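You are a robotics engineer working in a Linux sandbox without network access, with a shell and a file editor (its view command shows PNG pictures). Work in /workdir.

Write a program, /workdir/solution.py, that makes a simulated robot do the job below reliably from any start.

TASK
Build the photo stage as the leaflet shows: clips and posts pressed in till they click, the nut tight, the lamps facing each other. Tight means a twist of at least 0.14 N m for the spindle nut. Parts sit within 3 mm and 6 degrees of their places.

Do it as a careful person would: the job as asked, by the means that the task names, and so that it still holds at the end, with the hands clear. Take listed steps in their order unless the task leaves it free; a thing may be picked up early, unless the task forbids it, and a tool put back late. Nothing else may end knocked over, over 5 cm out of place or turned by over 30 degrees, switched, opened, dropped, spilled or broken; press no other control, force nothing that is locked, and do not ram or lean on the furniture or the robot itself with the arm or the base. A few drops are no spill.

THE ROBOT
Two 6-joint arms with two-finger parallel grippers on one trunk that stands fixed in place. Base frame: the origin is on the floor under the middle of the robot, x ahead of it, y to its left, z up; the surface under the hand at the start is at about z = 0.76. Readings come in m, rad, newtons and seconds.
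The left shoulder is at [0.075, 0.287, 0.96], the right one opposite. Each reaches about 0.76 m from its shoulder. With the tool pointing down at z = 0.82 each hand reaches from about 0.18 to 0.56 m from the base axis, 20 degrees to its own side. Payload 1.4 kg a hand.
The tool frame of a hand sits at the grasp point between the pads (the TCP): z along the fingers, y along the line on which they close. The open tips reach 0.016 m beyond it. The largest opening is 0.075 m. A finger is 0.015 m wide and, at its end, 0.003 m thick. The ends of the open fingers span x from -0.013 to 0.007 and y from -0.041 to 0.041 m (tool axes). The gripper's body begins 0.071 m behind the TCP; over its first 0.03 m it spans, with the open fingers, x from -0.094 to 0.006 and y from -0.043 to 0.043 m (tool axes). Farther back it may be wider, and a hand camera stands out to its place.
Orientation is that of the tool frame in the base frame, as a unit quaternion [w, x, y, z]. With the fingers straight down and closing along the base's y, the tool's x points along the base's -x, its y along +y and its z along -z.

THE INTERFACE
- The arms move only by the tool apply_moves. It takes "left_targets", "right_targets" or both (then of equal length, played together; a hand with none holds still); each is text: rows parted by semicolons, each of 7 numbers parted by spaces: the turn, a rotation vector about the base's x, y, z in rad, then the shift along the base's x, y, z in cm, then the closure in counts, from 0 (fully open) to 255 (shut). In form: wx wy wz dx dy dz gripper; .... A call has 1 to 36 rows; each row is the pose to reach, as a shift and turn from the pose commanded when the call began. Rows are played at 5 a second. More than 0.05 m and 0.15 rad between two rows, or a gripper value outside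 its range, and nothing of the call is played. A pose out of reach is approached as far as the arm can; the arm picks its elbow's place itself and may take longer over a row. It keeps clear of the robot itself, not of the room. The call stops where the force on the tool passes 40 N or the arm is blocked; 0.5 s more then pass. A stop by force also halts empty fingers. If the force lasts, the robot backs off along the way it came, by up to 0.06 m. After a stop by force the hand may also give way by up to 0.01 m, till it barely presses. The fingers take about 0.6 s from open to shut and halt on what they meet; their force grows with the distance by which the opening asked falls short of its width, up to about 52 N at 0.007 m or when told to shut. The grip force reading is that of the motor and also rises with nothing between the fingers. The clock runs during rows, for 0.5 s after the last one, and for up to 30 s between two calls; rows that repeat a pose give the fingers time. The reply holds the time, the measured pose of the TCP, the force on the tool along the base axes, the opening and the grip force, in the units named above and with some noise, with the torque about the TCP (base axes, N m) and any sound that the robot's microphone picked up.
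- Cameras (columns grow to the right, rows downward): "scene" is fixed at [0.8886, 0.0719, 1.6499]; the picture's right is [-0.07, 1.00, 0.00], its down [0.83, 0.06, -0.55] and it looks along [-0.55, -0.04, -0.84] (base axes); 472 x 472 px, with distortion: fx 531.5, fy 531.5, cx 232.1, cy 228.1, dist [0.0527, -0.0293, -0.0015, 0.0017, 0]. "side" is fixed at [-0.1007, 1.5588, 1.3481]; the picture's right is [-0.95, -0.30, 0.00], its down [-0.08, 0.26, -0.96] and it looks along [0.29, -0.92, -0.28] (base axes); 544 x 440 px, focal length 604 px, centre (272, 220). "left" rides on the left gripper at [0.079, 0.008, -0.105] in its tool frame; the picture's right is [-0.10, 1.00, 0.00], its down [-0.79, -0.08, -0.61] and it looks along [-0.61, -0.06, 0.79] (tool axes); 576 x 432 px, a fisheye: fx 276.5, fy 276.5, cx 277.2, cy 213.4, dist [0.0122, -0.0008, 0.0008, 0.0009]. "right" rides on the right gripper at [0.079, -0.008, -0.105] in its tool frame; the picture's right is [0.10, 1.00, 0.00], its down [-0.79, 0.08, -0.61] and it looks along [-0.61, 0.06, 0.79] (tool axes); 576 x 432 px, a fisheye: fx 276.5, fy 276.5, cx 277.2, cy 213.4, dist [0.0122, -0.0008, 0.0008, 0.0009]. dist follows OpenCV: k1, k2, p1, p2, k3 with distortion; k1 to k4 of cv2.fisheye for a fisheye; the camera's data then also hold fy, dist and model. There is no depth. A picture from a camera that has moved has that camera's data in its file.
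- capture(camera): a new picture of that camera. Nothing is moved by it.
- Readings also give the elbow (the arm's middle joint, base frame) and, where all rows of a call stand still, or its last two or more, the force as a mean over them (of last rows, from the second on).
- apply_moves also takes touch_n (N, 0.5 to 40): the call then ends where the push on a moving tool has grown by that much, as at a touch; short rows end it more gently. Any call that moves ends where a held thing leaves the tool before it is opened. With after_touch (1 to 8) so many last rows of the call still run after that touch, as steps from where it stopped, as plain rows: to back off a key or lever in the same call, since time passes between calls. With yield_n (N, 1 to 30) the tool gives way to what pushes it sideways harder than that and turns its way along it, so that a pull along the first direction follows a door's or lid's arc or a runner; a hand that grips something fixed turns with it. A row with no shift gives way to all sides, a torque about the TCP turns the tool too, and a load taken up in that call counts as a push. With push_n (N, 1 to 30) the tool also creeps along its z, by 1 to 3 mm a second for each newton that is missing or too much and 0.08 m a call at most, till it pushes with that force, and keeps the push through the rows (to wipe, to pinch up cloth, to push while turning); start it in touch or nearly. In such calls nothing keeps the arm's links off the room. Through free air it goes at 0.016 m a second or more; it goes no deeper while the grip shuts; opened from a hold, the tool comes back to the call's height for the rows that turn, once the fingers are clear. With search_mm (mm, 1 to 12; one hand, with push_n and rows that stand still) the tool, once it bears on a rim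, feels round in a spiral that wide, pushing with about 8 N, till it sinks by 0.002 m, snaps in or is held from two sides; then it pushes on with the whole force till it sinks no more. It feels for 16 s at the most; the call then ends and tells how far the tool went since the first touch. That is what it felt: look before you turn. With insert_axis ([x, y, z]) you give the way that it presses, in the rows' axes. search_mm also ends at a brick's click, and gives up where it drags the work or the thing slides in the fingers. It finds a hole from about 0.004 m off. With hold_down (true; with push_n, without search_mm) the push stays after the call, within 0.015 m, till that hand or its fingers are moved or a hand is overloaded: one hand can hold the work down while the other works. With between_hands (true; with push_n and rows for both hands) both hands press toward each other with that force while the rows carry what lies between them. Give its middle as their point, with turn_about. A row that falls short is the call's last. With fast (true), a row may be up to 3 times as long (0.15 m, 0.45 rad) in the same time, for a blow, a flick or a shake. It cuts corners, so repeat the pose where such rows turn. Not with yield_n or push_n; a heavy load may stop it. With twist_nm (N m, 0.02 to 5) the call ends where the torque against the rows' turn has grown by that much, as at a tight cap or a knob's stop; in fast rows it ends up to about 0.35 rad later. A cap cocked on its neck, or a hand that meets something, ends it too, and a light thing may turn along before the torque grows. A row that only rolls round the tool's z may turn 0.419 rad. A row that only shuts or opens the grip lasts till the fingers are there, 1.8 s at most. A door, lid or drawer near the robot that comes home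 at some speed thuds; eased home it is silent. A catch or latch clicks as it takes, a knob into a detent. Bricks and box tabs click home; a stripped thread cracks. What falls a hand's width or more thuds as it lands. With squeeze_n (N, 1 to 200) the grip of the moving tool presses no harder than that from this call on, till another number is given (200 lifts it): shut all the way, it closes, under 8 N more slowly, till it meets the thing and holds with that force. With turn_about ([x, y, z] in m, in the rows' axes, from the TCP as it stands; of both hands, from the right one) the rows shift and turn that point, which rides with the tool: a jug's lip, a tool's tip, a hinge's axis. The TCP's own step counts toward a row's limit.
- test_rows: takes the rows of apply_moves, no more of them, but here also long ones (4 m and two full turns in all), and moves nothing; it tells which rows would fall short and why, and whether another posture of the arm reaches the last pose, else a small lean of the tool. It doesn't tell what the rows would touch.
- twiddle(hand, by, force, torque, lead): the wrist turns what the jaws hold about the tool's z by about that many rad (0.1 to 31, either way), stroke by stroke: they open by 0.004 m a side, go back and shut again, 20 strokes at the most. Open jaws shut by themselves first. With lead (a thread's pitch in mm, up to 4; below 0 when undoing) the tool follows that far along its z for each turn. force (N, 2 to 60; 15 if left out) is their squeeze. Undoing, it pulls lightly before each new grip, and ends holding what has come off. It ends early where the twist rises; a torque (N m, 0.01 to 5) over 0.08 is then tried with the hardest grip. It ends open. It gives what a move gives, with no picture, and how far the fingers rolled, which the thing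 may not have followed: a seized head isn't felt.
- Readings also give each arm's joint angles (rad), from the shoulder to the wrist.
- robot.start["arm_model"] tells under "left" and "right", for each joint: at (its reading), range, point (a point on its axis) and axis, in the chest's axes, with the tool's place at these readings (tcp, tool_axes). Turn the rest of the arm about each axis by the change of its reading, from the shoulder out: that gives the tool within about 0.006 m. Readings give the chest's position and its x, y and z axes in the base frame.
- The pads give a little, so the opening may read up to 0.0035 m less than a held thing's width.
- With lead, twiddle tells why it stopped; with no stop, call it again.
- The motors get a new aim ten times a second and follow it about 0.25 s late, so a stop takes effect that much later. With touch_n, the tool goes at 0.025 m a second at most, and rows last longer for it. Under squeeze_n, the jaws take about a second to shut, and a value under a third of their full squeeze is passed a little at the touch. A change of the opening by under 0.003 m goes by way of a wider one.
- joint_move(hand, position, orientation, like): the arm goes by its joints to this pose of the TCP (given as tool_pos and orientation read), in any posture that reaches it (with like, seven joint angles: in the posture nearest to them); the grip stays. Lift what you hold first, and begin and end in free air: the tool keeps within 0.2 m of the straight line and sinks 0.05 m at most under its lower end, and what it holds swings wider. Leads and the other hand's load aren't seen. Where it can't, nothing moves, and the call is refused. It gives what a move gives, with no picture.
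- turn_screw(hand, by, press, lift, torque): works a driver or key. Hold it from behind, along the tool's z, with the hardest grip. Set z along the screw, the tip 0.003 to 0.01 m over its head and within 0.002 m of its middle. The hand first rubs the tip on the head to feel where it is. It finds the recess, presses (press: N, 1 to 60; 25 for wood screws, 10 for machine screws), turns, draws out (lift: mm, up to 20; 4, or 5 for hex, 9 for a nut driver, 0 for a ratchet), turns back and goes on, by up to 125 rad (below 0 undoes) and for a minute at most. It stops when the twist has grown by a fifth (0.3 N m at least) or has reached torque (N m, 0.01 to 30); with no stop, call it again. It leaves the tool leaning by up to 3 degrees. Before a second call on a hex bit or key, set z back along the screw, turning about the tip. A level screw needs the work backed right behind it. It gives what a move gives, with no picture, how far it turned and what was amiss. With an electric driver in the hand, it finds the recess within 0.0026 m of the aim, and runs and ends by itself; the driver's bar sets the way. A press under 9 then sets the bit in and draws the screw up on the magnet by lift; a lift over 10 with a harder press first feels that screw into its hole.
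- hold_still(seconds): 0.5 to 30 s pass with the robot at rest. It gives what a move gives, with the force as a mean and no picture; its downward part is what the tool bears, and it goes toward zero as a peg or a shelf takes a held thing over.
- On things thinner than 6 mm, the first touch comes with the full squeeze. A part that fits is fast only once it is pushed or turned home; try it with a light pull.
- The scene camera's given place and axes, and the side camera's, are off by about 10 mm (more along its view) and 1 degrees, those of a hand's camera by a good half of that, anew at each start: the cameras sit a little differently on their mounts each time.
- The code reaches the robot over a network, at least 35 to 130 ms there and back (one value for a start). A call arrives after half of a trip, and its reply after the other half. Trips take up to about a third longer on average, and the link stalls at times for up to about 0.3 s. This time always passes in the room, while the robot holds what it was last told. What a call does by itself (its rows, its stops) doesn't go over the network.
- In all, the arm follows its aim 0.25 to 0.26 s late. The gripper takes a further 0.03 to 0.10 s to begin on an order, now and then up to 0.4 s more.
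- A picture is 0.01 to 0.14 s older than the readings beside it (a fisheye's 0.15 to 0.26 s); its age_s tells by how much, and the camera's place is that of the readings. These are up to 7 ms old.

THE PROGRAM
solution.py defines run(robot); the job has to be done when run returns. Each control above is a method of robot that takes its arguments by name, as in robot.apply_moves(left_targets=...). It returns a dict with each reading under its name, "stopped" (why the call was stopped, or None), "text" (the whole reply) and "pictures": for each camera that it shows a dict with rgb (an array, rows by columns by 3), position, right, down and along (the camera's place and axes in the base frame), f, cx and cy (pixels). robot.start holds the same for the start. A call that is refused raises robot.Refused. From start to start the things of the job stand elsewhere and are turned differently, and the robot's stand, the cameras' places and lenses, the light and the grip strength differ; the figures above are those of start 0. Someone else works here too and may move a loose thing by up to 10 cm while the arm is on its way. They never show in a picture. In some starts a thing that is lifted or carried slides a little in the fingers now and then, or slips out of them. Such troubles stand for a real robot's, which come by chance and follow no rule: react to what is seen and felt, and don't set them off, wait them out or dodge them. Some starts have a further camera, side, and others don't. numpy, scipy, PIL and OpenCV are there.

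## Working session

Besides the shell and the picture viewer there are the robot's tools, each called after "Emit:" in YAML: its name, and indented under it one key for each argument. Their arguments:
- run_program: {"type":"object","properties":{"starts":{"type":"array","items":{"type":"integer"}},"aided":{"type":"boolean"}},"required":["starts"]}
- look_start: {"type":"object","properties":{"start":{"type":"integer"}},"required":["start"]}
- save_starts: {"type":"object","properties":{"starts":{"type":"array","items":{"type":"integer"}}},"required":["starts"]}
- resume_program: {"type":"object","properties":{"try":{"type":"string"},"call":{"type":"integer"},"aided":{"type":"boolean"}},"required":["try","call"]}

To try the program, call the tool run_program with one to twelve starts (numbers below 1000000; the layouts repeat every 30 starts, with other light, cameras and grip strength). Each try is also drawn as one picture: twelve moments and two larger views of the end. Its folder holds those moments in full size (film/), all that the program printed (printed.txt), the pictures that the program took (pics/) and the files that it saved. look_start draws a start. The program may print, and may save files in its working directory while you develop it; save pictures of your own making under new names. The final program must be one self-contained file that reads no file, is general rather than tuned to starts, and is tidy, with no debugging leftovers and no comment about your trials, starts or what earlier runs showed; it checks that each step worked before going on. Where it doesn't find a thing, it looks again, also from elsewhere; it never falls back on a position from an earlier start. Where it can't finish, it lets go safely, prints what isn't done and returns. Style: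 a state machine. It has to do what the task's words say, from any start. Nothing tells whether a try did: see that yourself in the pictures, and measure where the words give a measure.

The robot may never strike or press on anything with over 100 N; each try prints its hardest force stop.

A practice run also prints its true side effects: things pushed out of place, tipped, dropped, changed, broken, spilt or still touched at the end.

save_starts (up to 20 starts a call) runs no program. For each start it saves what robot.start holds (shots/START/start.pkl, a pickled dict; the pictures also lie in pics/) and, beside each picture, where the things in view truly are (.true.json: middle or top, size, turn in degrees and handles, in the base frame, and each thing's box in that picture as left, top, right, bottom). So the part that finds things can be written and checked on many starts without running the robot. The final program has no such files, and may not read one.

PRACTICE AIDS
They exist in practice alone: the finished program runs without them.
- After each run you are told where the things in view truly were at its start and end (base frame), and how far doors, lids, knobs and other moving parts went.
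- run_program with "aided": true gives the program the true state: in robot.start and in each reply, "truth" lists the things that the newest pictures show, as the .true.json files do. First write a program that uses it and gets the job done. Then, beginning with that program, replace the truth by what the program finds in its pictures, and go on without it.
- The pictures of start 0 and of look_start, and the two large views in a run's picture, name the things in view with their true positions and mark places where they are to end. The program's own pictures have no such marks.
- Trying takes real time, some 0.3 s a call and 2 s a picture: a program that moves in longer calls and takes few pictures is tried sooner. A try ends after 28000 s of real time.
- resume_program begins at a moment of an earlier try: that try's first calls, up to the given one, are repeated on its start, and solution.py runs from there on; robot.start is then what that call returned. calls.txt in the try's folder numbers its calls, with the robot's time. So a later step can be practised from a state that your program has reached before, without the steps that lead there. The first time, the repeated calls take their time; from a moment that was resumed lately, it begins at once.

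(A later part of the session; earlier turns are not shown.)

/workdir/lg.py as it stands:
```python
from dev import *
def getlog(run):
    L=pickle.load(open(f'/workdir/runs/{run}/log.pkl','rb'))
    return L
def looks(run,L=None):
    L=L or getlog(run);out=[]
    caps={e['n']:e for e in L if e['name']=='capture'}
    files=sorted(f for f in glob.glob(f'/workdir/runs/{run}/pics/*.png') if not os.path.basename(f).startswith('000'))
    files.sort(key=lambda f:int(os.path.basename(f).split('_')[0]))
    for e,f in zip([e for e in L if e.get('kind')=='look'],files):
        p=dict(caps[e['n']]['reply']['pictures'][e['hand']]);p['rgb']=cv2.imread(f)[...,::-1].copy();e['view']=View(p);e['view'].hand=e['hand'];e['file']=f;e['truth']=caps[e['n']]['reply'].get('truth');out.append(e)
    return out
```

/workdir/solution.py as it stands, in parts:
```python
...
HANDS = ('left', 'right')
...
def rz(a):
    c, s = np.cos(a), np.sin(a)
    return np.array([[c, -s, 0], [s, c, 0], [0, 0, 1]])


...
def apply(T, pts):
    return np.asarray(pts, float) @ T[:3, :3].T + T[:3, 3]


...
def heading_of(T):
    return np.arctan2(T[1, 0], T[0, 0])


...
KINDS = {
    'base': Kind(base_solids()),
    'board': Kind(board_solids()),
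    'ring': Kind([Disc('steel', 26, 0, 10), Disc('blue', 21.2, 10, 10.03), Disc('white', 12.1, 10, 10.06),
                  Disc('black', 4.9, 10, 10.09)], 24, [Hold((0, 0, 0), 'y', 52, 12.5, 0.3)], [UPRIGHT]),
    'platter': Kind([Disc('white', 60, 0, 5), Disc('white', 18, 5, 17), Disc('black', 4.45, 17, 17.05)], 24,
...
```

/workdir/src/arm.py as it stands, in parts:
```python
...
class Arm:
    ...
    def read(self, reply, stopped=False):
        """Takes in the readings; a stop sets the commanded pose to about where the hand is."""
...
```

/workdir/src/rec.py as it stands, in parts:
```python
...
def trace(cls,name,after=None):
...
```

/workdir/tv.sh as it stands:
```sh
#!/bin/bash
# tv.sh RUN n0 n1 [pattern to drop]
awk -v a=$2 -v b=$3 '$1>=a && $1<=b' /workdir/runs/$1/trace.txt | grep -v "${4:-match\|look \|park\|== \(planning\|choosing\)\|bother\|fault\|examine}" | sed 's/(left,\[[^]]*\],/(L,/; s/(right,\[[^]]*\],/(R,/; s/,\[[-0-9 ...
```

```bash
cd /workdir; W=170 ./tv.sh 015_start15 520 720 'look \|way_to\|push\|dip\|== ' | grep -v "match base loose\|aim_at" | head -150
```

```text
521 1091 [520] watch (right,left post) -> True 
526 1096 match post loose q 0.53 n 99 s 0.35 [ 6.9 -0.7 0.9] [-0. 1.9 -1.7]
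526 1096 match post loose q 0.30 n 27 s 0.19 [ 3. -1.1 -2.2] [0.5 2.6 3.6]
526 1096 match post loose q 0.49 n 74 s 0.32 [-4.5 1.8 0.5] [-2.1 -5.7 -1.8]
526 1096 match post loose q 0.52 n 99 s 0.34 [-4.2 1.9 0.4] [-2.5 -8.5 -2.3]
526 1096 match post loose q 0.44 n 80 s 0.28 [ 3.1 -0.2 -0.4] [ 0.7 3.6 -3. ]
526 1096 match post loose q 0.35 n 48 s 0.25 [ 1.9 0.9 -2.7] [ 0.8 7.1 -3. ]
526 1096 match post loose q 0.30 n 57 s 0.22 [-1.9 1.1 -2.7] [0. 2.9 3.9]
526 1096 match post q 0.51 n 89 s 0.32 [1.6 0.8 0.5] [ 0.3 1.8 -2. ]
526 1096 match post loose q 0.54 n 102 s 0.35 [ 6.9 -0.7 0.9] [-0. 1.9 -1.7]
526 1096 match base q 0.93 n 276 s 0.68 [-0. 0.1 -0. ] [-0.6 0.5 0.2]
528 1098 match post loose q 0.87 n 41 s 0.63 [ 2.9 -0.9 0.2] [1.2 7.1 0.4]
528 1098 match post loose q 0.51 n 28 s 0.38 [-2.4 0.5 -0.6] [ 0.1 -2.2 -5. ]
528 1098 match post loose q 0.73 n 35 s 0.50 [1. 0.3 1.4] [-0.4 0.5 3.2]
528 1098 match post loose q 0.79 n 44 s 0.58 [-2.1 -0.3 -1.1] [-0.4 -1.1 -1.6]
528 1098 match post loose q 0.95 n 35 s 0.66 [ 2.4 -0.3 0.2] [-0.8 4.8 1.4]
528 1098 match post loose q 0.73 n 37 s 0.58 [-3.8 1.3 0.6] [-3. 1.3 1.5]
528 1098 match post loose q 0.81 n 44 s 0.63 [ 0.5 0.7 -1. ] [-2.9 4. -3.6]
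528 1098 match post q 0.96 n 38 s 0.64 [ 0.7 -0.3 0.1] [-0.4 2.9 0.4]
528 1098 match post loose q 0.87 n 41 s 0.63 [ 3. -0.9 0.2] [1.2 7.1 0.4]
528 1098 match base q 0.85 n 216 s 0.66 [-0.2 0. -0.2] [ 0.3 -0.6 -0.6]
528 1098 [524] sight (left post,(left,right)) -> None | [ 0.8 -1.9 0. ] mm [ 6.7 -1.1 25.4]
534 1108 [533] land (left post,(0,0)) -> None | [ 1.4 0.5 -0. ] mm [-0.2 -0.3 12.4]
536 1114 [534] enter (left post) -> False | [ 1.7 0.5 -0. ] mm [ 0.7 -0.3 12.8]
543 1121 match post loose q 0.56 n 101 s 0.36 [ 6.8 -1.4 0.4] [-0.2 0.9 -0.3]
543 1121 match post loose q 0.45 n 30 s 0.28 [-0.2 -0.3 -2.2] [0.9 3.7 0.7]
543 1121 match post loose q 0.36 n 45 s 0.25 [1.1 0.2 2.2] [0.6 2.4 1.9]
543 1121 match post loose q 0.63 n 118 s 0.37 [-1.6 0.7 -0.1] [-2. -7.4 -4.5]
543 1121 match post loose q 0.48 n 73 s 0.32 [ 4.7 -0.3 -0.3] [ 1. 6.3 -2.5]
543 1121 match post loose q 0.46 n 61 s 0.28 [ 2.8 0.4 -1.3] [ 0.7 6.9 -4.2]
543 1121 match post loose q 0.29 n 50 s 0.22 [-2. 0.3 -1.2] [ 0.6 -0.5 0.2]
543 1121 match post q 0.53 n 94 s 0.34 [ 2.7 -0.4 0.3] [ 0.3 1.1 -1.2]
543 1121 match post loose q 0.56 n 101 s 0.36 [ 6.7 -1.3 0.4] [-0.2 1. -0.3]
543 1121 match base q 0.91 n 257 s 0.65 [-0.1 -0.1 -0. ] [0.1 0.1 0.1]
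545 1123 match post loose q 0.79 n 30 s 0.56 [ 2.1 -1.1 0.1] [1.7 6.5 2. ]
545 1123 match post loose q 0.48 n 25 s 0.36 [-3.5 0.2 -1.7] [ 0.9 -3.7 -5.2]
545 1123 match post loose q 0.61 n 26 s 0.45 [ 1.5 -0.7 -0.2] [0.6 0.5 3.3]
545 1123 match post loose q 0.68 n 33 s 0.50 [-4.6 0.4 -0.9] [-0.6 -4.1 0.6]
545 1123 match post loose q 0.78 n 31 s 0.50 [ 3.4 -0.4 0.3] [-0.2 4.8 0.8]
545 1123 match post loose q 0.49 n 27 s 0.39 [-1.3 -0.4 2.4] [ 0.2 1.1 -6.2]
545 1123 match post loose q 0.55 n 33 s 0.39 [ 1.9 -0. 0.7] [-0.3 5.5 -3.9]
545 1123 match post q 0.69 n 28 s 0.49 [-0.1 0.1 0. ] [-1. -0.2 1.3]
545 1123 match post loose q 0.79 n 30 s 0.56 [ 1.9 -1.1 0. ] [1.8 6.5 2. ]
545 1123 match base q 0.86 n 277 s 0.68 [-0.1 -0.2 -0.1] [-0.1 0.2 0.5]
545 1123 [541] sight (left post,(left,right)) -> None | [ 2.7 -2.3 0. ] mm [ 5.9 -2.1 24.4]
550 1132 [549] land (left post,(0,0)) -> None | [ 0.4 0.4 -0. ] mm [-0.8 -0.2 11.9]
552 1138 [550] enter (left post) -> False | [ 0.7 0.3 -0. ] mm [ 1. 1.6 12.1]
558 1148 [557] land (left post,(1.5,0)) -> None | [ 0.3 0.2 -0. ] mm [ 0.6 -0.4 11.5]
560 1154 [558] enter (left post) -> False | [ 0.6 0.1 -0. ] mm [ 1.9 1. 12.2]
568 1166 [567] land (left post,(-1.5,0)) -> None | [-0.1 0.4 -0. ] mm [-2.4 -0.4 12. ]
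570 1172 [568] enter (left post) -> False | [ 0.2 0.2 -0. ] mm [-0.7 1. 12.4]
582 1190 [581] land (left post,(0,1.5)) -> None | [ 0.4 0.2 -0. ] mm [-0.9 1.8 11.9]
584 1196 [582] enter (left post) -> False | [ 0.5 -0.2 0. ] mm [ 2.2 1.9 11.9]
594 1211 [593] land (left post,(0,-1.5)) -> None | [-0.4 0.5 -0. ] mm [-0.3 -0.8 12. ]
596 1216 [594] enter (left post) -> False | [-0. 0.3 -0. ] mm [ 1.8 0.5 12.3]
607 1230 match post loose q 0.53 n 89 s 0.36 [ 4.4 -1.2 0.1] [ 0.1 1.8 -1.9]
607 1230 match post loose q 0.43 n 30 s 0.25 [ 0.5 -0.4 -2.4] [0.8 4.2 3.6]
607 1230 match post loose q 0.43 n 35 s 0.29 [ 3.3 -1.5 -2.1] [ 1.7 5.6 -1.2]
607 1230 match post loose q 0.49 n 77 s 0.32 [-1.3 0.8 -0.3] [-1.8 -3.1 0.4]
607 1230 match post loose q 0.35 n 45 s 0.25 [-0.2 0.3 -0.4] [ 0.8 2. -1.3]
607 1230 match post loose q 0.35 n 47 s 0.25 [ 3.6 -0.7 -0.6] [ 2.3 7.4 -5.3]
607 1230 match post loose q 0.27 n 40 s 0.20 [ 0.3 0.1 -0.9] [1. 3.7 1.5]
607 1230 match post q 0.58 n 93 s 0.37 [-0.9 -0.3 -0.1] [-0.3 0.5 -0.7]
607 1230 match post loose q 0.54 n 90 s 0.35 [ 4.2 -1.2 0.1] [ 0.2 1.9 -2. ]
607 1230 match base q 0.91 n 248 s 0.69 [-0.2 -0.3 -0.2] [-0. -0.3 0.3]
609 1232 match post loose q 0.74 n 29 s 0.62 [1.5 0.4 0.1] [ 2.2 7.3 -11.9]
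609 1232 match post loose q 0.74 n 21 s 0.60 [-3.6 1.1 0.7] [ 0. -3.7 -0.4]
609 1232 match post loose q 0.77 n 26 s 0.61 [-4. 0.6 -0.9] [ 0.2 -3.7 -2.2]
609 1232 match post loose q 0.84 n 41 s 0.61 [ 0.2 -0.7 -0.5] [ 1.3 1.1 -1.3]
609 1232 match post loose q 0.78 n 30 s 0.57 [ 0.3 0.2 -0. ] [0. 2.4 2.2]
609 1232 match post loose q 0.75 n 41 s 0.57 [-10.4 4.5 -3.1] [-3.2 -3.7 1.4]
609 1232 match post loose q 0.75 n 37 s 0.56 [-0.8 0.9 -0.3] [-0.7 3.2 -2.6]
609 1232 match post q 0.74 n 31 s 0.54 [ 0.5 -0.2 0. ] [0.1 0.8 1.5]
609 1232 match post loose q 0.74 n 29 s 0.62 [1.4 0.4 0.1] [ 2.2 7.3 -11.9]
609 1232 match base q 0.90 n 228 s 0.68 [-0. -0.3 0. ] [-0. -0.4 -0.1]
609 1232 [605] sight (left post,(left,right)) -> None | [-1.9 -1.1 0. ] mm [ 5.6 -0.6 25.8]
621 1250 [620] land (left post,(0,0)) -> None | [-0. 0.2 -0. ] mm [-0.1 -0.7 12.9]
623 1256 [621] enter (left post) -> False | [ 0.3 0.2 -0. ] mm [ 1. -0.2 13.4]
629 1265 [628] land (left post,(2,2)) -> None | [ 0.7 -0.1 0. ] mm [ 1.9 2.6 12.6]
631 1271 [629] enter (left post) -> False | [ 1. -0.2 0. ] mm [ 3.2 3.3 13. ]
640 1284 [639] land (left post,(-2,-2)) -> None | [-0.6 1. -0. ] mm [-2.2 -2.3 12.8]
642 1290 [640] enter (left post) -> False | [-0.3 0.9 -0. ] mm [-0.7 -0.8 13.2]
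652 1305 [651] land (left post,(2,-2)) -> None | [-0.7 -0.2 0. ] mm [ 2. -0.9 12.5]
654 1311 [652] enter (left post) -> False | [-0.5 -0.2 0. ] mm [ 3. 0. 12.9]
665 1327 [664] land (left post,(-2,2)) -> None | [ 0.1 0.2 -0. ] mm [-2.2 1.8 12.6]
667 1333 [665] enter (left post) -> False | [ 0.5 0. -0. ] mm [-0.5 2. 13. ]
669 1336 [514] insert (left post) RAISED Trouble('the left post does not go into its seat')
669 1336 TROUBLE the left post does not go into its seat
670 1338 [670] plan ([0.4039 0.1985 0.775 ],left post,Grasp) -> Plan(Opt(left 0.00 w14 z[ 0.1777 0.396 -0.9009] at [0.4083 0.1994 0.8437]), seat, Opt(left 0.10 w14 z[ 0.1
674 1341 match post loose q 0.46 n 69 s 0.30 [10.9 -2.8 1.2] [ 3.2 10.8 -1.1]
674 1341 match post loose q 0.39 n 35 s 0.28 [-1.1 0.7 2.2] [-0.4 0.2 5. ]
674 1341 match post loose q 0.33 n 38 s 0.21 [ 3.3 -1.3 0.1] [2.1 6.4 5.5]
674 1341 match post loose q 0.48 n 72 s 0.31 [ 1.5 -0.3 0.4] [-0.3 -0.5 0.4]
674 1341 match post loose q 0.47 n 72 s 0.33 [ 2.6 -0.5 -0.7] [ 2.2 4.5 -2.7]
674 1341 match post loose q 0.50 n 66 s 0.32 [ 5.9 -1.4 -1.2] [ 3.5 10.1 -1.6]
674 1341 match post loose q 0.25 n 35 s 0.21 [ 0.8 -0.1 -1.7] [1.7 4.9 0.3]
674 1341 match post q 0.54 n 98 s 0.35 [ 0.9 -0.3 0.1] [ 0.6 -1.3 -1.7]
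674 1341 match post loose q 0.45 n 65 s 0.30 [10.8 -2.8 1.2] [ 3.2 11. -1.2]
674 1341 match base q 0.92 n 233 s 0.72 [-0.1 -0. 0. ] [ 0.8 1. -0.1]
674 1341 [672] sight (left post,(left)) -> None | [ 0.2 -2.7 0. ] mm [ 6.2 -2.7 51.3]
676 1346 [675] watch (right,left post) -> True 
679 1348 match post loose q 0.55 n 97 s 0.35 [ 1.8 -0.5 0.1] [-0.6 -0.9 1.7]
679 1348 match post loose q 0.39 n 30 s 0.23 [-0.6 -0. -2.4] [0. 2. 4.1]
679 1348 match post loose q 0.42 n 35 s 0.26 [ 2.6 -1. -1.8] [ 1.3 5.1 -0.6]
679 1348 match post loose q 0.65 n 85 s 0.42 [ 0.9 -0.8 -1.6] [ 0.5 1.1 -7.4]
679 1348 match post loose q 0.50 n 90 s 0.32 [-0.9 1.1 -0.6] [-0.3 1.7 -0.1]
679 1348 match post loose q 0.38 n 57 s 0.24 [ 2.4 0.1 -0.8] [ 0.2 3.4 -3. ]
679 1348 match post loose q 0.26 n 40 s 0.20 [ 1.3 -0.9 -0.1] [ 2.2 2.7 -2.4]
679 1348 match post q 0.48 n 79 s 0.33 [-1. -0.1 -0. ] [-0.2 0.4 -0.6]
679 1348 match post loose q 0.55 n 95 s 0.34 [ 1.9 -0.5 0.1] [-0.7 -1. 1.8]
679 1348 match base q 0.90 n 259 s 0.66 [-0.1 0. 0. ] [-0.2 -0.6 0.5]
681 1350 match post loose q 0.79 n 34 s 0.60 [ 2. -0.6 0.2] [0.5 4.1 3.8]
681 1350 match post loose q 0.35 n 23 s 0.31 [-2. 0.7 0.8] [ 1.1 -1.1 2.3]
681 1350 match post loose q 0.67 n 41 s 0.53 [-1.1 0.1 -0.8] [-0.7 -1.4 -5.7]
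681 1350 match post loose q 0.81 n 33 s 0.61 [-3.3 1. -0.4] [-1.6 -3. 1.4]
681 1350 match post loose q 0.88 n 29 s 0.63 [ 1.5 -0.5 0.2] [0.6 3.3 1.6]
681 1350 match post loose q 0.70 n 43 s 0.51 [-1.4 0.8 -0.7] [-0.5 -0.6 -5.2]
681 1350 match post loose q 0.71 n 40 s 0.56 [-1.9 0.4 0.2] [0.8 0.6 0. ]
681 1350 match post q 0.81 n 30 s 0.58 [ 0.3 -0.1 0.1] [-0.3 0.8 1.4]
681 1350 match post loose q 0.79 n 34 s 0.60 [ 2. -0.6 0.2] [0.5 4.1 3.8]
681 1350 match base q 0.76 n 211 s 0.59 [-0. 0.3 -0.3] [ 1. -0.6 -0.2]
681 1350 [677] sight (left post,(left,right)) -> None | [-0.5 -2.2 0. ] mm [ 6.8 -1.6 27.9]
685 1358 [684] land (left post,(0,0)) -> None | [ 0.4 0.4 -0. ] mm [-0.8 0.7 11.6]
687 1364 [685] enter (left post) -> False | [ 0.8 0.2 -0. ] mm [ 0.8 2.1 12.1]
694 1371 match post loose q 0.54 n 89 s 0.35 [-0.6 0.5 -0. ] [ 0. 0.9 -2.1]
694 1371 match post loose q 0.34 n 30 s 0.22 [-0. -0.2 0.2] [1. 2.1 4.4]
694 1371 match post loose q 0.52 n 53 s 0.32 [-0.7 -0.1 -2.1] [-0. 0. -3.6]
694 1371 match post loose q 0.46 n 71 s 0.30 [-2.8 1.1 -0.3] [-0.9 -1.5 1.3]
694 1371 match post loose q 0.46 n 79 s 0.32 [-0.5 0.3 0.1] [ 0.9 3.3 -1.6]
694 1371 match post loose q 0.43 n 56 s 0.27 [ 6.3 -1.7 -0.1] [ 3.3 9.9 -5.3]
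694 1371 match post loose q 0.28 n 43 s 0.20 [ 2.7 -0.6 -1. ] [ 2. 6.5 -1.1]
694 1371 match post q 0.53 n 91 s 0.36 [-0.3 0.2 -0. ] [-0.4 -0.8 -0. ]
694 1371 match post loose q 0.54 n 89 s 0.35 [-0.6 0.5 -0. ] [ 0.1 0.9 -2.1]
694 1371 match base q 0.87 n 252 s 0.64 [0.1 0.2 0.3] [ 0.1 0.1 -0.1]
696 1373 match post loose q 0.63 n 19 s 0.54 [ 4.1 -1.3 0.1] [0.1 3.7 9.6]
696 1373 match post loose q 0.37 n 22 s 0.30 [ 1. -0.5 1. ] [1.1 1. 0.7]
696 1373 match post loose q 0.60 n 39 s 0.47 [-0.7 1.4 1.5] [-2.2 -1.8 -1.4]
696 1373 match post loose q 0.77 n 38 s 0.59 [-5.9 2.9 0.1] [-3.3 -6.4 -1.2]
696 1373 match post loose q 0.73 n 35 s 0.53 [-0.6 0.7 -0.1] [-0.3 1.2 -3.2]
696 1373 match post loose q 0.74 n 43 s 0.55 [ 0.3 -0.3 0.5] [0.5 1.6 0.1]
696 1373 match post loose q 0.73 n 45 s 0.56 [ 1.2 -0.6 0.6] [ 1.4 2.6 -4.3]
696 1373 match post q 0.76 n 33 s 0.59 [ 0.3 -0.2 0. ] [-0.5 0.4 0.7]
696 1373 match post loose q 0.65 n 20 s 0.55 [ 4. -1. 0.2] [0. 3.8 9.7]
696 1373 match base q 0.89 n 209 s 0.68 [-0.1 -0.1 -0.1] [-0.1 -0.1 -0.4]
696 1373 [692] sight (left post,(left,right)) -> None | [-0.6 -1.6 0. ] mm [ 5.7 -2.3 26.9]
700 1381 [699] land (left post,(0,0)) -> None | [ 0.1 0.5 -0. ] mm [-0.5 -0.3 12.7]
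702 1387 [700] enter (left post) -> False | [ 0.5 0.5 -0. ] mm [ 1.2 1.7 13.2]
712 1402 [711] land (left post,(1.5,0)) -> None | [-0.1 0.1 -0. ] mm [ 1.4 0. 12.5]
714 1408 [712] enter (left post) -> False | [ 0.5 0.2 -0. ] mm [ 1.5 1.7 12.5]
```

```bash
cd /workdir; grep -l "search_mm" src/*.py src_old/*.py runs/*/solution.py 2>/dev/null | head; cat > w3.py <<'EOF'
from lg import *
import glob,re
np.set_printoptions(precision=1,suppress=True,linewidth=220)
NAME={'post':'lamp post','lamp':'lamp head','clip':'yellow card clip','ring':'bearing ring','orange':'orange filter','blue':'blue filter','backdrop':'green backdrop','platter':'white platter'}
run,kind,n0,n1=sys.argv[1],sys.argv[2],int(sys.argv[3]),int(sys.argv[4])
L=getlog(run); caps={e['n']:e for e in L if e['name']=='capture'}
for e in L:
    if e.get('kind')=='look' and n0<=e['n']<=n1:
        tr=caps[e['n']]['reply'].get('truth') or []
        b=[t for t in tr if t['name']=='stage base']
        B=e['things'][0][4]
        for name,found,parent,T,P in e['things']:
            if name==kind and parent in HANDS and b:
                m=apply(P,KINDS[kind].middle)-B[:3,3]; m=rz(np.radians(b[0]['yaw']+90)-heading_of(B))@m
                c=[t for t in tr if t['name']==NAME[kind]]
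                if not c: continue
                t=min(c,key=lambda t:np.linalg.norm(np.array(t['centre'])-np.r_[b[0]['centre'][:2],.788]-m))
                tm=np.array(t['centre'])-np.r_[b[0]['centre'][:2],.788]
                print(e['n'],e['hand'][0],'est-true',1000*(m-tm),'tilt est',np.degrees(P[:2,2]),'true',t['tilt'],'in hand',1000*T[:3,3],np.degrees(np.arctan2(T[0,2],-T[2,2])).round(1),np.degrees(T[1,2]).round(1), {k:v for k,v in t.items() if k not in('name','centre','tilt','box','size')} if len(sys.argv)>5 else '')
EOF
./py w3.py 015_start15 post 500 790 1 | cut -c1-330 | head -3;  ./py w3.py 015_start15 post 500 790; echo; ./py w3.py 015_start23 post 520 645
```

```text
519 l est-true [ 0.2  1.8 -0.9] tilt est [-2.1  1.2] true 2 in hand [22.7  0.  48.2] -31.8 -0.0 {'yaw': 44.0, 'foot_top_z': [0.827, 0.913]}
526 l est-true [ 0.3 -0.3  0.7] tilt est [-2.3  1.1] true 5 in hand [21.6 -0.4 48.1] -29.2 -1.0 {'yaw': 44.0, 'foot_top_z': [0.8, 0.886]}
528 r est-true [ 1.4 -0.2 -1.1] tilt est [-1.8 -0.3] true 5 in hand [21.1 -0.  50.3] -28.0 -1.8 {'yaw': 44.0, 'foot_top_z': [0.8, 0.886]}
519 l est-true [ 0.2  1.8 -0.9] tilt est [-2.1  1.2] true 2 in hand [22.7  0.  48.2] -31.8 -0.0 
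526 l est-true [ 0.3 -0.3  0.7] tilt est [-2.3  1.1] true 5 in hand [21.6 -0.4 48.1] -29.2 -1.0 
528 r est-true [ 1.4 -0.2 -1.1] tilt est [-1.8 -0.3] true 5 in hand [21.1 -0.  50.3] -28.0 -1.8 
543 l est-true [ 1.2  0.6 -0.8] tilt est [-1.9  0. ] true 6 in hand [19.9  0.  49.9] -27.4 -1.9 
545 r est-true [ 1.3 -0.3 -1.9] tilt est [-2.4 -2.5] true 6 in hand [19.5  0.1 51.4] -24.9 -2.0 
607 l est-true [ 1.1 -2.1 -0.3] tilt est [-1.3  1.1] true 9 in hand [19.   0.2 50.7] -24.7 -2.1 
609 r est-true [ 0.9 -0.2 -1.2] tilt est [-1.   2.3] true 9 in hand [18.9  0.5 51.6] -26.0 -1.9 
674 l est-true [ 1.1  0.4 -0.9] tilt est [-2.2  0.8] true 8 in hand [18.   0.5 50.7] -25.5 -1.9 
679 l est-true [ 0.4 -3.  -1.5] tilt est [-2.2  0.8] true 9 in hand [19.9 -0.1 51.4] -24.3 -1.7 
681 r est-true [ 0.7 -2.1 -1.8] tilt est [-2.2  0.7] true 9 in hand [19.9 -0.1 51.4] -24.3 -1.7 
694 l est-true [-0.2 -2.2 -0.9] tilt est [-1.7  0.6] true 9 in hand [19.7  0.2 50.1] -24.2 -1.9 
696 r est-true [-0.2 -2.6 -0.7] tilt est [-1.5  1. ] true 9 in hand [20.5  0.4 49.8] -24.6 -2.0 
779 r est-true [ 0.9  0.3 -2.5] tilt est [-2.6 -2.6] true 3 in hand [ 2.7  0.  56.3] -2.0 -0.0 
786 r est-true [ 1.3  0.1 -1.5] tilt est [-0.8 -1.1] true 1 in hand [ 3.1  0.2 55.5] -2.0 -0.2 
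788 l est-true [ 0.2  0.7 -2. ] tilt est [-0.8 -1.2] true 1 in hand [ 3.2  0.1 55.5] -2.0 -0.1 

536 l est-true [-0.8 -1.4 -0.3] tilt est [-1.3  1. ] true 2 in hand [27.   0.  47.8] -32.4 -0.0 
541 l est-true [-0.3 -0.6  0.6] tilt est [-1.8  0.9] true 5 in hand [24.   0.9 49.2] -29.8 -1.6 
543 r est-true [ 3.   4.9 -2.7] tilt est [-1.1  4.5] true 5 in hand [22.4  0.2 53.6] -33.3 -0.4 
563 l est-true [ 3.6  4.5 -0.6] tilt est [-2.5  1.4] true 3 in hand [21.4  0.2 52.4] -32.4 -0.4 
565 r est-true [ 3.7  3.9 -2. ] tilt est [-2.  3.] true 3 in hand [23.4 -0.5 52.8] -34.1 0.1 
636 l est-true [ 2.8  4.6 -1.1] tilt est [-1.8  1.6] true 2 in hand [22.6 -0.4 51.5] -33.4 0.1 
638 r est-true [ 2.7  4.2 -2.4] tilt est [-1.9  2. ] true 2 in hand [23.6 -0.8 52.5] -33.6 0.4 
```

```bash
cd /workdir; cat > w4.py <<'EOF'
import glob,re,collections
names=['bearing ring','platter','spindle nut','plinth','left clip','right clip','left post','right post','left lamp','right lamp','orange filter','blue filter','backdrop']
import sys
print(' '*14,' '.join('%5s'%(n.split()[0][0]+n.split()[-1][:4]) for n in names))
for run in sorted(glob.glob('runs/'+sys.argv[1]+'_*')):
    c=collections.Counter(re.findall(r'\] land \(([a-z ]+),',open(run+'/trace.txt').read()))
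    print('%-14s'%run[5:],' '.join('%5d'%c[n] for n in names))
EOF
python w4.py '01[245]'; sed -n 150,308p src/fit.py
```

```text
               bring pplat  snut pplin lclip rclip lpost rpost llamp rlamp ofilt bfilt bback
012_start0         0     0     0     0     0     0     0     0     0     0     0     0     0
012_start2         0     0     0     0     0     0     0     0     0     0     0     0     0
012_start22        0     0     0     0     0     0     0     0     0     0     0     0     0
012_start3         0     0     0     0     0     0     0     0     0     0     0     0     0
012_start4         0     0     0     0     0     0     0     0     0     0     0     0     0
012_start5         0     0     0     0     0     0     0     0     0     0     0     0     0
014_start11        1     1     1     1     1     1     1     1     1     1     1     1     1
014_start12        1     1     1     1     1     1     1     1     1     1     1     1     1
014_start13        1     1     1     1     1     1     1     1     0    33     0     0     0
014_start16        1     1     1     1     1     1     1     1     1     1     1     1     1
014_start19        1     1     1     1     1     1     1     2     1     2     1     0     1
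014_start21        1     1     1     1     1     1    16     2     1     1     1     1     1
014_start24        1     1     1     1     2     1     1     2     2     1     1     1     1
014_start26        1     1     1     1     1     1     1     1     1     1     1     1     1
014_start29        1     1     1     1     1     1     1     1     1     1     1     1     1
014_start8         1     1     1     1     1     1     2     1     2     1     1     1     1
015_start10        1     1     1     1     1     1     1     3     1     1     1     1     1
015_start13        1     1     1     1     1     1     1     1     1     1     1     1     1
015_start15        1     1     1     1     1     1    16     1     1     1     1     1     1
015_start19        1     1     1     1     1     1     1     1     1     1     1     1     1
015_start20        1     1     1     1     1     1     1     1     1    12     1     1     1
015_start23        1     1     1     1     1     1     7     7     1     0     1     0     1
015_start27        1     1     1     1     1     1     1     1     1     1     1     1     1
015_start28        1     1     1     1     1     1     1     1     1     1     1     1     1
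015_start6         1     1     1     1     1     1     1     1     1     1     1     1     1
015_start7         1     1     1     1     2     1     1     5     1     1     1     1     1
        self.keep(view.inside(self.at(T)[0], 5))
        if not len(self.P):
            return
        uv, n = self.at(T)
        reach = np.linalg.norm(self.P - eye, axis=1)
        offsets = np.array([-0.4, 0.4, -2.5, 2.5])[:, None, None]
        rays = view.bearing((uv + offsets * n).reshape(-1, 2)) @ cam[:3, :3].T
        dist, paint, normal, which = (v.reshape((4, len(uv)) + v.shape[1:])
                                      for v in cast([(solids, T)] + list(others), cam[:3, 3], rays))
        seen = (dist[:2].min(0) > reach - 0.0045) & (which[:2] == 0).any(0)
        seen &= ~((which[2:] > 0) & (dist[2:] < reach - 0.002)).any(0)
        turn = (normal[0] * normal[1]).sum(1)
        with np.errstate(invalid='ignore'):
            crease = (paint[0] == paint[1]) & ((turn < 0.6) | (np.abs(dist[0] - dist[1]) > 0.005) & (turn < 0.9))
        a, b = paint[0], paint[1]
        both = (a >= 0) & (b >= 0)
        contrast = PAINT_RGB[b] - PAINT_RGB[a]
        lone = PAINT_AXIS[b] * (b >= 0)[:, None] - PAINT_AXIS[a] * (a >= 0)[:, None]
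        sure = both & (np.linalg.norm(contrast, axis=1) > 110)
        vague = (a == BORE) | (b == BORE)
        self.axis = np.where(sure[:, None], unit(contrast), unit(lone)) * ~vague[:, None]
        self.weight = np.where(crease | vague, 0.4, 1.0)
        if self.paint in TINTS:
            self.side = np.diff(1.0 * (paint[2:] == solids[0].paint), axis=0)[0] * ~vague
        self.keep(seen & (crease | (a != b)))
        if len(self.P) > limit:
            self.keep(np.linspace(0, len(self.P) - 1, limit).astype(int))

    def keep(self, k):
        self.P, self.D, self.axis, self.weight, self.side = (v[k] for v in (self.P, self.D, self.axis, self.weight, self.side))

    def at(self, T):
        """Pixels and picture normals of the points."""
        M = inv(self.cam) @ T
        uv = self.view.lens(apply(M, self.P))
        d = unit(self.view.lens(apply(M, self.P + 1e-4 * self.D)) - uv)
        return uv, np.c_[-d[:, 1], d[:, 0]]

    def slopes(self, T):
        """Pixel shifts for a turn about the shape's origin and for a shift."""
        lever, into = self.P @ T[:3, :3].T, inv(self.cam)
        moves = np.concatenate([np.cross(np.eye(3)[:, None], lever), np.repeat(np.eye(3)[:, None], len(lever), 1)])
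        at = lever + T[:3, 3]
        return (self.view.lens(apply(into, at + 1e-5 * moves)) - self.view.lens(apply(into, at))).transpose(1, 2, 0) / 1e-5

    def strength(self, g):
        """How well colour gradients (..., point, colour) agree with the expected steps."""
        along = np.einsum('...pc,pc->...p', g, self.axis.astype(g.dtype))
        return np.where(self.axis.any(1), along, 0.8 * np.sqrt(np.einsum('...c,...c->...', g, g)))

    def filling(self, at, n):
        """How well the shape's colour lies within the points (..., point, pixel) and not beyond them, up to 1."""
        if not self.side.any():
            return 0.0
        inner, outer = (self.view.sample(at + k * n, tint(self.view, self.paint)) for k in (2.5, -2.5))
        return (inner - outer) @ self.side / np.abs(self.side).sum()


@functools.lru_cache(8)
def tint(view, paint):
    """How much each pixel is of a paint's colour, from 0 to 1."""
    hue, sat, level = cv2.split(cv2.cvtColor(cv2.GaussianBlur(colours(view), (0, 0), 0.7) / 255, cv2.COLOR_RGB2HSV))
    if paint in TINTS:
        low, high, least = TINTS[paint]
        off = np.abs(hue - (low + high) / 2)
        parts = ((high - low) / 2 - np.minimum(off, 360 - off)) / 5 + 0.5, (sat - least) / 0.15 + 0.5, level / 0.08 - 1
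    else:
        level /= np.percentile(level[::3, ::3], 98)
        parts = {'white': ((0.38 - sat) / 0.1, (level - 0.62) / 0.15),
                 'grey': ((0.45 - sat) / 0.12, (0.95 - level) / 0.15)}[paint]
    return np.prod(np.clip(parts, 0, 1), axis=0)


def edge_score(s):
    return np.maximum(s / (np.abs(s) + 0.05), -0.2)


def sweep(line, T, cov, tries=2500):
    """The pose within the spread at which the outline lies best on the picture's edges, and its score."""
    few = copy.copy(line)
    few.keep(np.linspace(0, len(line.P) - 1, min(len(line.P), 140)).astype(int))
    uv, n = few.at(T)
    J = few.slopes(T)
    w, V = np.linalg.eigh(cov)
    root = V * np.sqrt(np.maximum(w, 0))
    A = J @ root
    w, V = np.linalg.eigh(np.einsum('nia,nib->ab', A, A) / len(uv))
    pixels, V = np.sqrt(np.maximum(w[::-1][:4], 1e-9)), V[:, ::-1][:, :4]
    pitch = 1.3
    while np.prod(2 * np.floor(2.5 * pixels / pitch) + 1) > tries:
        pitch *= 1.08
    axes = [np.arange(-k, k + 1) * pitch / p for p, k in zip(pixels, np.floor(2.5 * pixels / pitch))]
    grid = np.stack(np.meshgrid(*axes), -1).reshape(-1, 4)
    steps = grid @ (root @ V).T
    at, n = (uv + (steps @ J.reshape(-1, 6).T).reshape(len(steps), -1, 2)).astype(np.float32), n.astype(np.float32)
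    gx, gy = (line.view.sample(at, g) * np.repeat(k[:, None], 3, 1) for g, k in zip(gradients(line.view), n.T))
    score = edge_score(few.strength(gx + gy)) @ few.weight / few.weight.sum()
    score += 0.7 * few.filling(at, n)
    best = np.argmax(score - 0.006 * (grid ** 2).sum(1))
    return nudged(T, steps[best]), score[best]


def find_edges(line, T, reach):
    """Along each normal: the offset of the nearest fitting edge, and its strength."""
    uv, n = line.at(T)
    t = np.arange(-reach - 2.0, reach + 2.01, 0.5)
    at = uv + t[:, None, None] * n
    side = np.c_[n[:, 1], -n[:, 0]] * 0.8
    profile = sum(line.view.sample(at + k * side) for k in (-1, 0, 1)) / 3
    g = (profile[3:-1] - profile[1:-3]) * 0.34 + (profile[4:] - profile[:-4]) * 0.33
    s = line.strength(g) / (functools.reduce(np.maximum, profile.T).mean(1) + 20)
    t = t[2:-2]
    peak = (s[1:-1] >= s[:-2]) & (s[1:-1] > s[2:])
    k = 1 + np.argmax(np.where(peak, s[1:-1], 0) * np.exp(-0.5 * (t[1:-1, None] / (0.7 * reach)) ** 2), axis=0)
    i = np.arange(len(uv))
    a, b, c = s[k - 1, i], s[k, i], s[k + 1, i]
    found = peak[k - 1, i] & (b > 0.012)
    return t[k] + np.clip(0.25 * (a - c) / np.minimum(a - 2 * b + c, -1e-9), -0.5, 0.5), b * found


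class Match:
    """A fitted pose, the information that the picture gave on it, and how well the outline is borne out."""

    def __init__(self, T, info=None, quality=0.0, count=0, score=0.0, line=None):
        self.T, self.quality, self.count, self.score, self.line = T, quality, count, score, line
        self.info = np.zeros((6, 6)) if info is None else info
        self.pull = np.zeros(6)


def fit(view, cam, solids, T0, cov, others=(), start=None, search=True, outline=Outline):
    """Fits a shape's outline to a picture, beginning at T0 with the spread cov."""
    T = T0 if start is None else start
    prior = np.linalg.inv(cov + 1e-12 * np.eye(6))
    line = outline(view, cam, solids, T, others)
    if len(line.P) < 10:
        return Match(T)
    if search:
        T = sweep(line, T, cov)[0]
    for i, reach in enumerate((4, 3, 3, 2, 2, 2)):
        if i in (0, 3):
            line = outline(view, cam, solids, T, others)
            if len(line.P) < 10:
                return Match(T)
        d, s = find_edges(line, T, reach)
        J = np.einsum('ni,nia->na', line.at(T)[1], line.slopes(T))
        base = line.weight * np.minimum(s / 0.08, 1) / 0.35 ** 2 / np.sqrt(max(1, len(d) / 12))
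        e, away = np.zeros(6), offset(T, T0)
        for _ in range(5):
            w = base / (1 + ((d - J @ e) / (0.3 * reach)) ** 2) ** 2
            info = (J * w[:, None]).T @ J
            e = np.linalg.solve(info + prior, J.T @ (w * d) - prior @ away)
        T = nudged(T, e)
    left = d - J @ e
    good = (s > 0.02) & (np.abs(left) < 1.0)
    match = Match(T, info, good @ line.weight / line.weight.sum(), int(good.sum()),
                  (edge_score(s) * np.exp(-0.5 * (left / 0.8) ** 2)) @ line.weight / line.weight.sum(), line)
    match.score += 0.7 * line.filling(*line.at(T))
    match.pull = J.T @ (w * left) + info @ offset(T, T0)
    return match
```

```bash
cd /workdir; ls runs/*/pics 2>/dev/null | head; ls shots/0 shots/0/pics | head -20; cat > w5.py <<'EOF'
from lg import *
import glob,re
np.set_printoptions(precision=1,suppress=True,linewidth=220)
for run in sorted(glob.glob('runs/'+sys.argv[1]+'_*')):
  run=run[5:]; L=getlog(run); caps={e['n']:e for e in L if e['name']=='capture'}; tx=open(f'runs/{run}/trace.txt').read()
  for n1,n0,title in re.findall(r'^(\d+) \d+ +\[(\d+)\] insert \((\w+ post)',tx,re.M):
    n0,n1=int(n0),int(n1); pecks=len([m for m in re.findall(r'^(\d+) \d+ +\[\d+\] land',tx,re.M) if n0<=int(m)<=n1])
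    out=[]
    for e in L:
        if e.get('kind')=='look' and n0<=e['n']<=n1 and len(out)<4:
            tr=caps[e['n']]['reply'].get('truth') or []; b=[t for t in tr if t['name']=='stage base']; B=e['things'][0][4]
            M=[m for m in L if m.get('kind')=='match' and m['view']==e['n'] and m['thing']=='post' and not m['loose']]
            for name,found,parent,T,P in e['things']:
                if name=='post' and parent in HANDS:
                    c=[t for t in tr if t['name']=='lamp post']; s=''
                    if c and b:
                        m=apply(P,KINDS['post'].middle)-B[:3,3]; m=rz(np.radians(b[0]['yaw']+90)-heading_of(B))@m
                        t=min(c,key=lambda t:np.linalg.norm(np.array(t['centre'])-np.r_[b[0]['centre'][:2],.788]-m))
                        s='e%.1f t%.0f/%d'%(1000*np.linalg.norm((m-np.array(t['centre'])+np.r_[b[0]['centre'][:2],.788])[:2]),np.degrees(np.arccos(P[2,2])),t['tilt'])
                    out.append('%s %5.1f %s q%.2f n%d'%(e['hand'][0],np.degrees(np.arctan2(T[0,2],-T[2,2])),s,M[0]['quality'] if M else 0,0))
    print(run[:3]+run[9:],title[0],'%2d'%pecks,' | '.join(o[:-3] for o in out))
EOF
./py w5.py '01[45]'
```

```text
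runs/002_start1/pics:
000_scene.png

runs/006_start7/pics:
000_side.png
shots/0:
pics
start.pkl

shots/0/pics:
000_left.json
000_left.png
000_left.true.json
000_right.json
000_right.png
000_right.true.json
000_scene.json
000_scene.png
000_scene.true.json
000_side.json
000_side.png
000_side.true.json
01411 l  1 l -44.2 e1.9 t2/2 q0.86 | l -44.5 e3.0 t2/2 q0.92 | r -44.0 e2.4 t2/2 q0.71
01411 r  1 r -20.2 e3.4 t1/1 q0.72 | r -24.7 e2.3 t1/5 q0.65 | l -24.6 e1.4 t1/5 q0.91
01412 l  1 r -44.3 e0.4 t1/1 q0.74 | r -42.7 e2.5 t2/0 q0.84 | l -43.1 e2.1 t2/0 q0.85
01412 r  1 r -20.2 e2.3 t1/1 q0.85 | r -21.1 e1.4 t2/2 q0.76 | l -21.1 e1.5 t2/2 q0.89
01413 l  1 r -25.9 e0.1 t2/4 q0.76 | r -22.2 e1.1 t2/1 q0.77 | l -22.5 e1.3 t2/1 q0.85
01413 r  1 r  -1.9 e1.1 t2/2 q0.72 | r  -1.2 e0.9 t2/3 q0.73 | l  -0.7 e1.1 t3/3 q0.92
01416 l  1 l -32.3 e0.9 t2/2 q0.73 | l -33.1 e2.2 t2/2 q0.79 | r -33.5 e2.6 t2/2 q0.76
01416 r  1 r -32.1 e0.9 t1/1 q0.74 | r -32.7 e1.1 t1/2 q0.80 | l -31.7 e1.9 t2/2 q0.61
01419 l  1 r -32.4 e1.5 t2/4 q0.79 | r -31.1 e2.4 t1/1 q0.83 | l -30.9 e1.8 t1/1 q0.70
01419 r  2 r  -1.8 e2.3 t2/1 q0.73 | r  -2.0 e2.0 t2/2 q0.69 | l  -2.0 e2.9 t2/2 q0.78 | r  -3.2 e1.5 t1/2 q0.67
01421 l 11 l -38.2 e2.3 t2/2 q0.53 | l -40.1 e2.1 t3/5 q0.57 | r -37.9 e2.9 t3/5 q0.68 | l -38.1 e3.9 t2/4 q0.56
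01421 l  5 l -38.0 e5.5 t2/4 q0.65 | l -40.8 e5.2 t2/5 q0.56 | r -41.8 e4.6 t3/5 q0.69 | l -40.6 e5.6 t2/4 q0.65
01421 r  2 r -25.8 e1.8 t1/1 q0.58 | r -23.5 e3.2 t2/4 q0.61 | l -23.9 e3.3 t2/4 q0.78 | r -22.6 e1.7 t2/3 q0.50
01424 l  1 l -44.0 e1.3 t1/1 q0.71 | l -42.9 e1.7 t2/2 q0.72 | r -42.9 e1.7 t2/2 q0.65
01424 r  2 r   4.0 e1.4 t1/2 q0.77 | r   4.1 e1.8 t2/1 q0.83 | l   4.3 e1.6 t1/1 q0.55 | r  -0.5 e5.9 t1/4 q0.57
01426 l  1 l -37.8 e1.2 t3/3 q0.84 | l -37.0 e2.3 t2/3 q0.81 | r -37.1 e1.3 t2/3 q0.91
01426 r  1 r -26.0 e1.5 t3/3 q0.48 | r -26.0 e1.1 t1/1 q0.77 | l -24.9 e1.4 t2/1 q0.95
01429 l  1 l -37.9 e0.5 t2/2 q0.74 | l -38.2 e0.6 t2/2 q0.69 | r -38.3 e0.1 t2/2 q0.82
01429 r  1 r -25.8 e1.5 t1/1 q0.61 | r -24.8 e1.1 t1/1 q0.63 | l -25.9 e0.9 t0/1 q0.98
0148 l  2 l -32.0 e1.1 t2/2 q0.81 | l -29.4 e1.5 t2/4 q0.85 | r -28.5 e0.7 t2/4 q0.85 | l -28.6 e0.8 t2/4 q0.77
0148 r  1 r -32.4 e1.5 t1/1 q0.75 | r -32.0 e2.5 t2/1 q0.63 | l -33.4 e1.1 t0/1 q0.82
01510 l  1 l -25.7 e0.3 t2/1 q0.88 | l -27.1 e0.5 t2/4 q0.71 | r -27.3 e1.3 t2/4 q0.88
01510 r  3 r -19.8 e1.0 t1/1 q0.62 | r -17.9 e2.2 t2/2 q0.58 | l -18.6 e1.4 t1/2 q0.73 | r -15.5 e1.4 t2/3 q0.68
01513 l  1 r -26.2 e0.3 t2/3 q0.73 | r -25.0 e0.4 t1/1 q0.77 | l -25.4 e1.3 t1/1 q0.87
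01513 r  1 r  -2.1 e1.2 t2/2 q0.82 | r  -0.6 e1.9 t2/1 q0.74 | l   0.5 e1.8 t3/1 q0.68
01515 l 11 l -31.8 e1.8 t2/2 q0.56 | l -29.2 e0.4 t3/5 q0.51 | r -28.0 e1.4 t2/5 q0.96 | l -27.4 e1.3 t2/6 q0.53
01515 l  5 l -25.5 e1.2 t2/8 q0.54 | l -24.3 e3.1 t2/9 q0.48 | r -24.3 e2.2 t2/9 q0.81 | l -24.2 e2.2 t2/9 q0.53
01515 r  1 r  -2.0 e0.9 t4/3 q0.86 | r  -2.0 e1.3 t1/1 q0.85 | l  -2.0 e0.8 t1/1 q0.89
01519 l  1 r -32.0 e0.6 t2/2 q0.83 | r -32.2 e2.0 t2/2 q0.78 | l -31.7 e2.6 t2/2 q0.84
01519 r  1 r  -2.0 e1.1 t2/1 q0.74 | r  -2.5 e1.4 t2/2 q0.82 | l  -1.8 e1.9 t3/2 q0.58
01520 l  1 l  16.2 e0.2 t3/3 q0.86 | l  15.8 e0.8 t3/2 q0.85 | r  15.1 e1.4 t3/2 q0.78
01520 r  1 l  21.9 e1.1 t2/3 q0.79 | l  22.3 e1.0 t2/2 q0.77 | r  21.8 e0.2 t2/2 q0.72
01523 l  7 l -32.4 e1.6 t2/2 q0.64 | l -29.8 e0.7 t2/5 q0.55 | r -33.3 e5.8 t5/5 q0.64 | l -32.4 e5.7 t3/3 q0.64
01523 r  7 r  -1.8 e1.0 t2/2 q0.69 | r  -1.5 e1.6 t1/1 q0.63 | l   0.4 e1.2 t3/1 q0.85 | r   0.4 e0.6 t2/1 q0.58
01523 r  0 
01527 l  1 r -31.9 e0.8 t1/1 q0.71 | r -30.3 e1.6 t1/1 q0.62 | l -30.2 e1.5 t1/1 q0.66
01527 r  1 r  -1.8 e1.3 t3/3 q0.61 | r   0.8 e0.9 t2/1 q0.65 | l   1.1 e0.3 t2/1 q0.86
01528 l  1 l -32.2 e2.2 t2/2 q0.81 | l -31.9 e3.8 t3/2 q0.81 | r -32.5 e3.6 t2/2 q0.93
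01528 r  1 r -20.0 e2.8 t1/1 q0.64 | r -19.0 e4.2 t2/2 q0.57 | l -19.0 e2.0 t2/2 q0.79
0156 l  1 l -38.0 e4.6 t2/2 q0.80 | l -37.1 e1.5 t2/3 q0.67 | r -36.0 e0.6 t3/3 q0.64
0156 r  1 r   4.0 e0.2 t2/2 q0.78 | r   3.7 e1.3 t2/1 q0.77 | l   3.5 e1.8 t1/1 q0.80
0157 l  1 r -19.9 e1.3 t1/2 q0.78 | r -17.8 e1.3 t1/0 q0.62 | l -17.0 e1.2 t2/0 q0.64
0157 r  5 r  -2.1 e1.5 t2/2 q0.69 | r   0.4 e1.0 t2/3 q0.67 | l   0.3 e2.3 t2/3 q0.76 | r   0.0 e1.2 t2/3 q0.74
```

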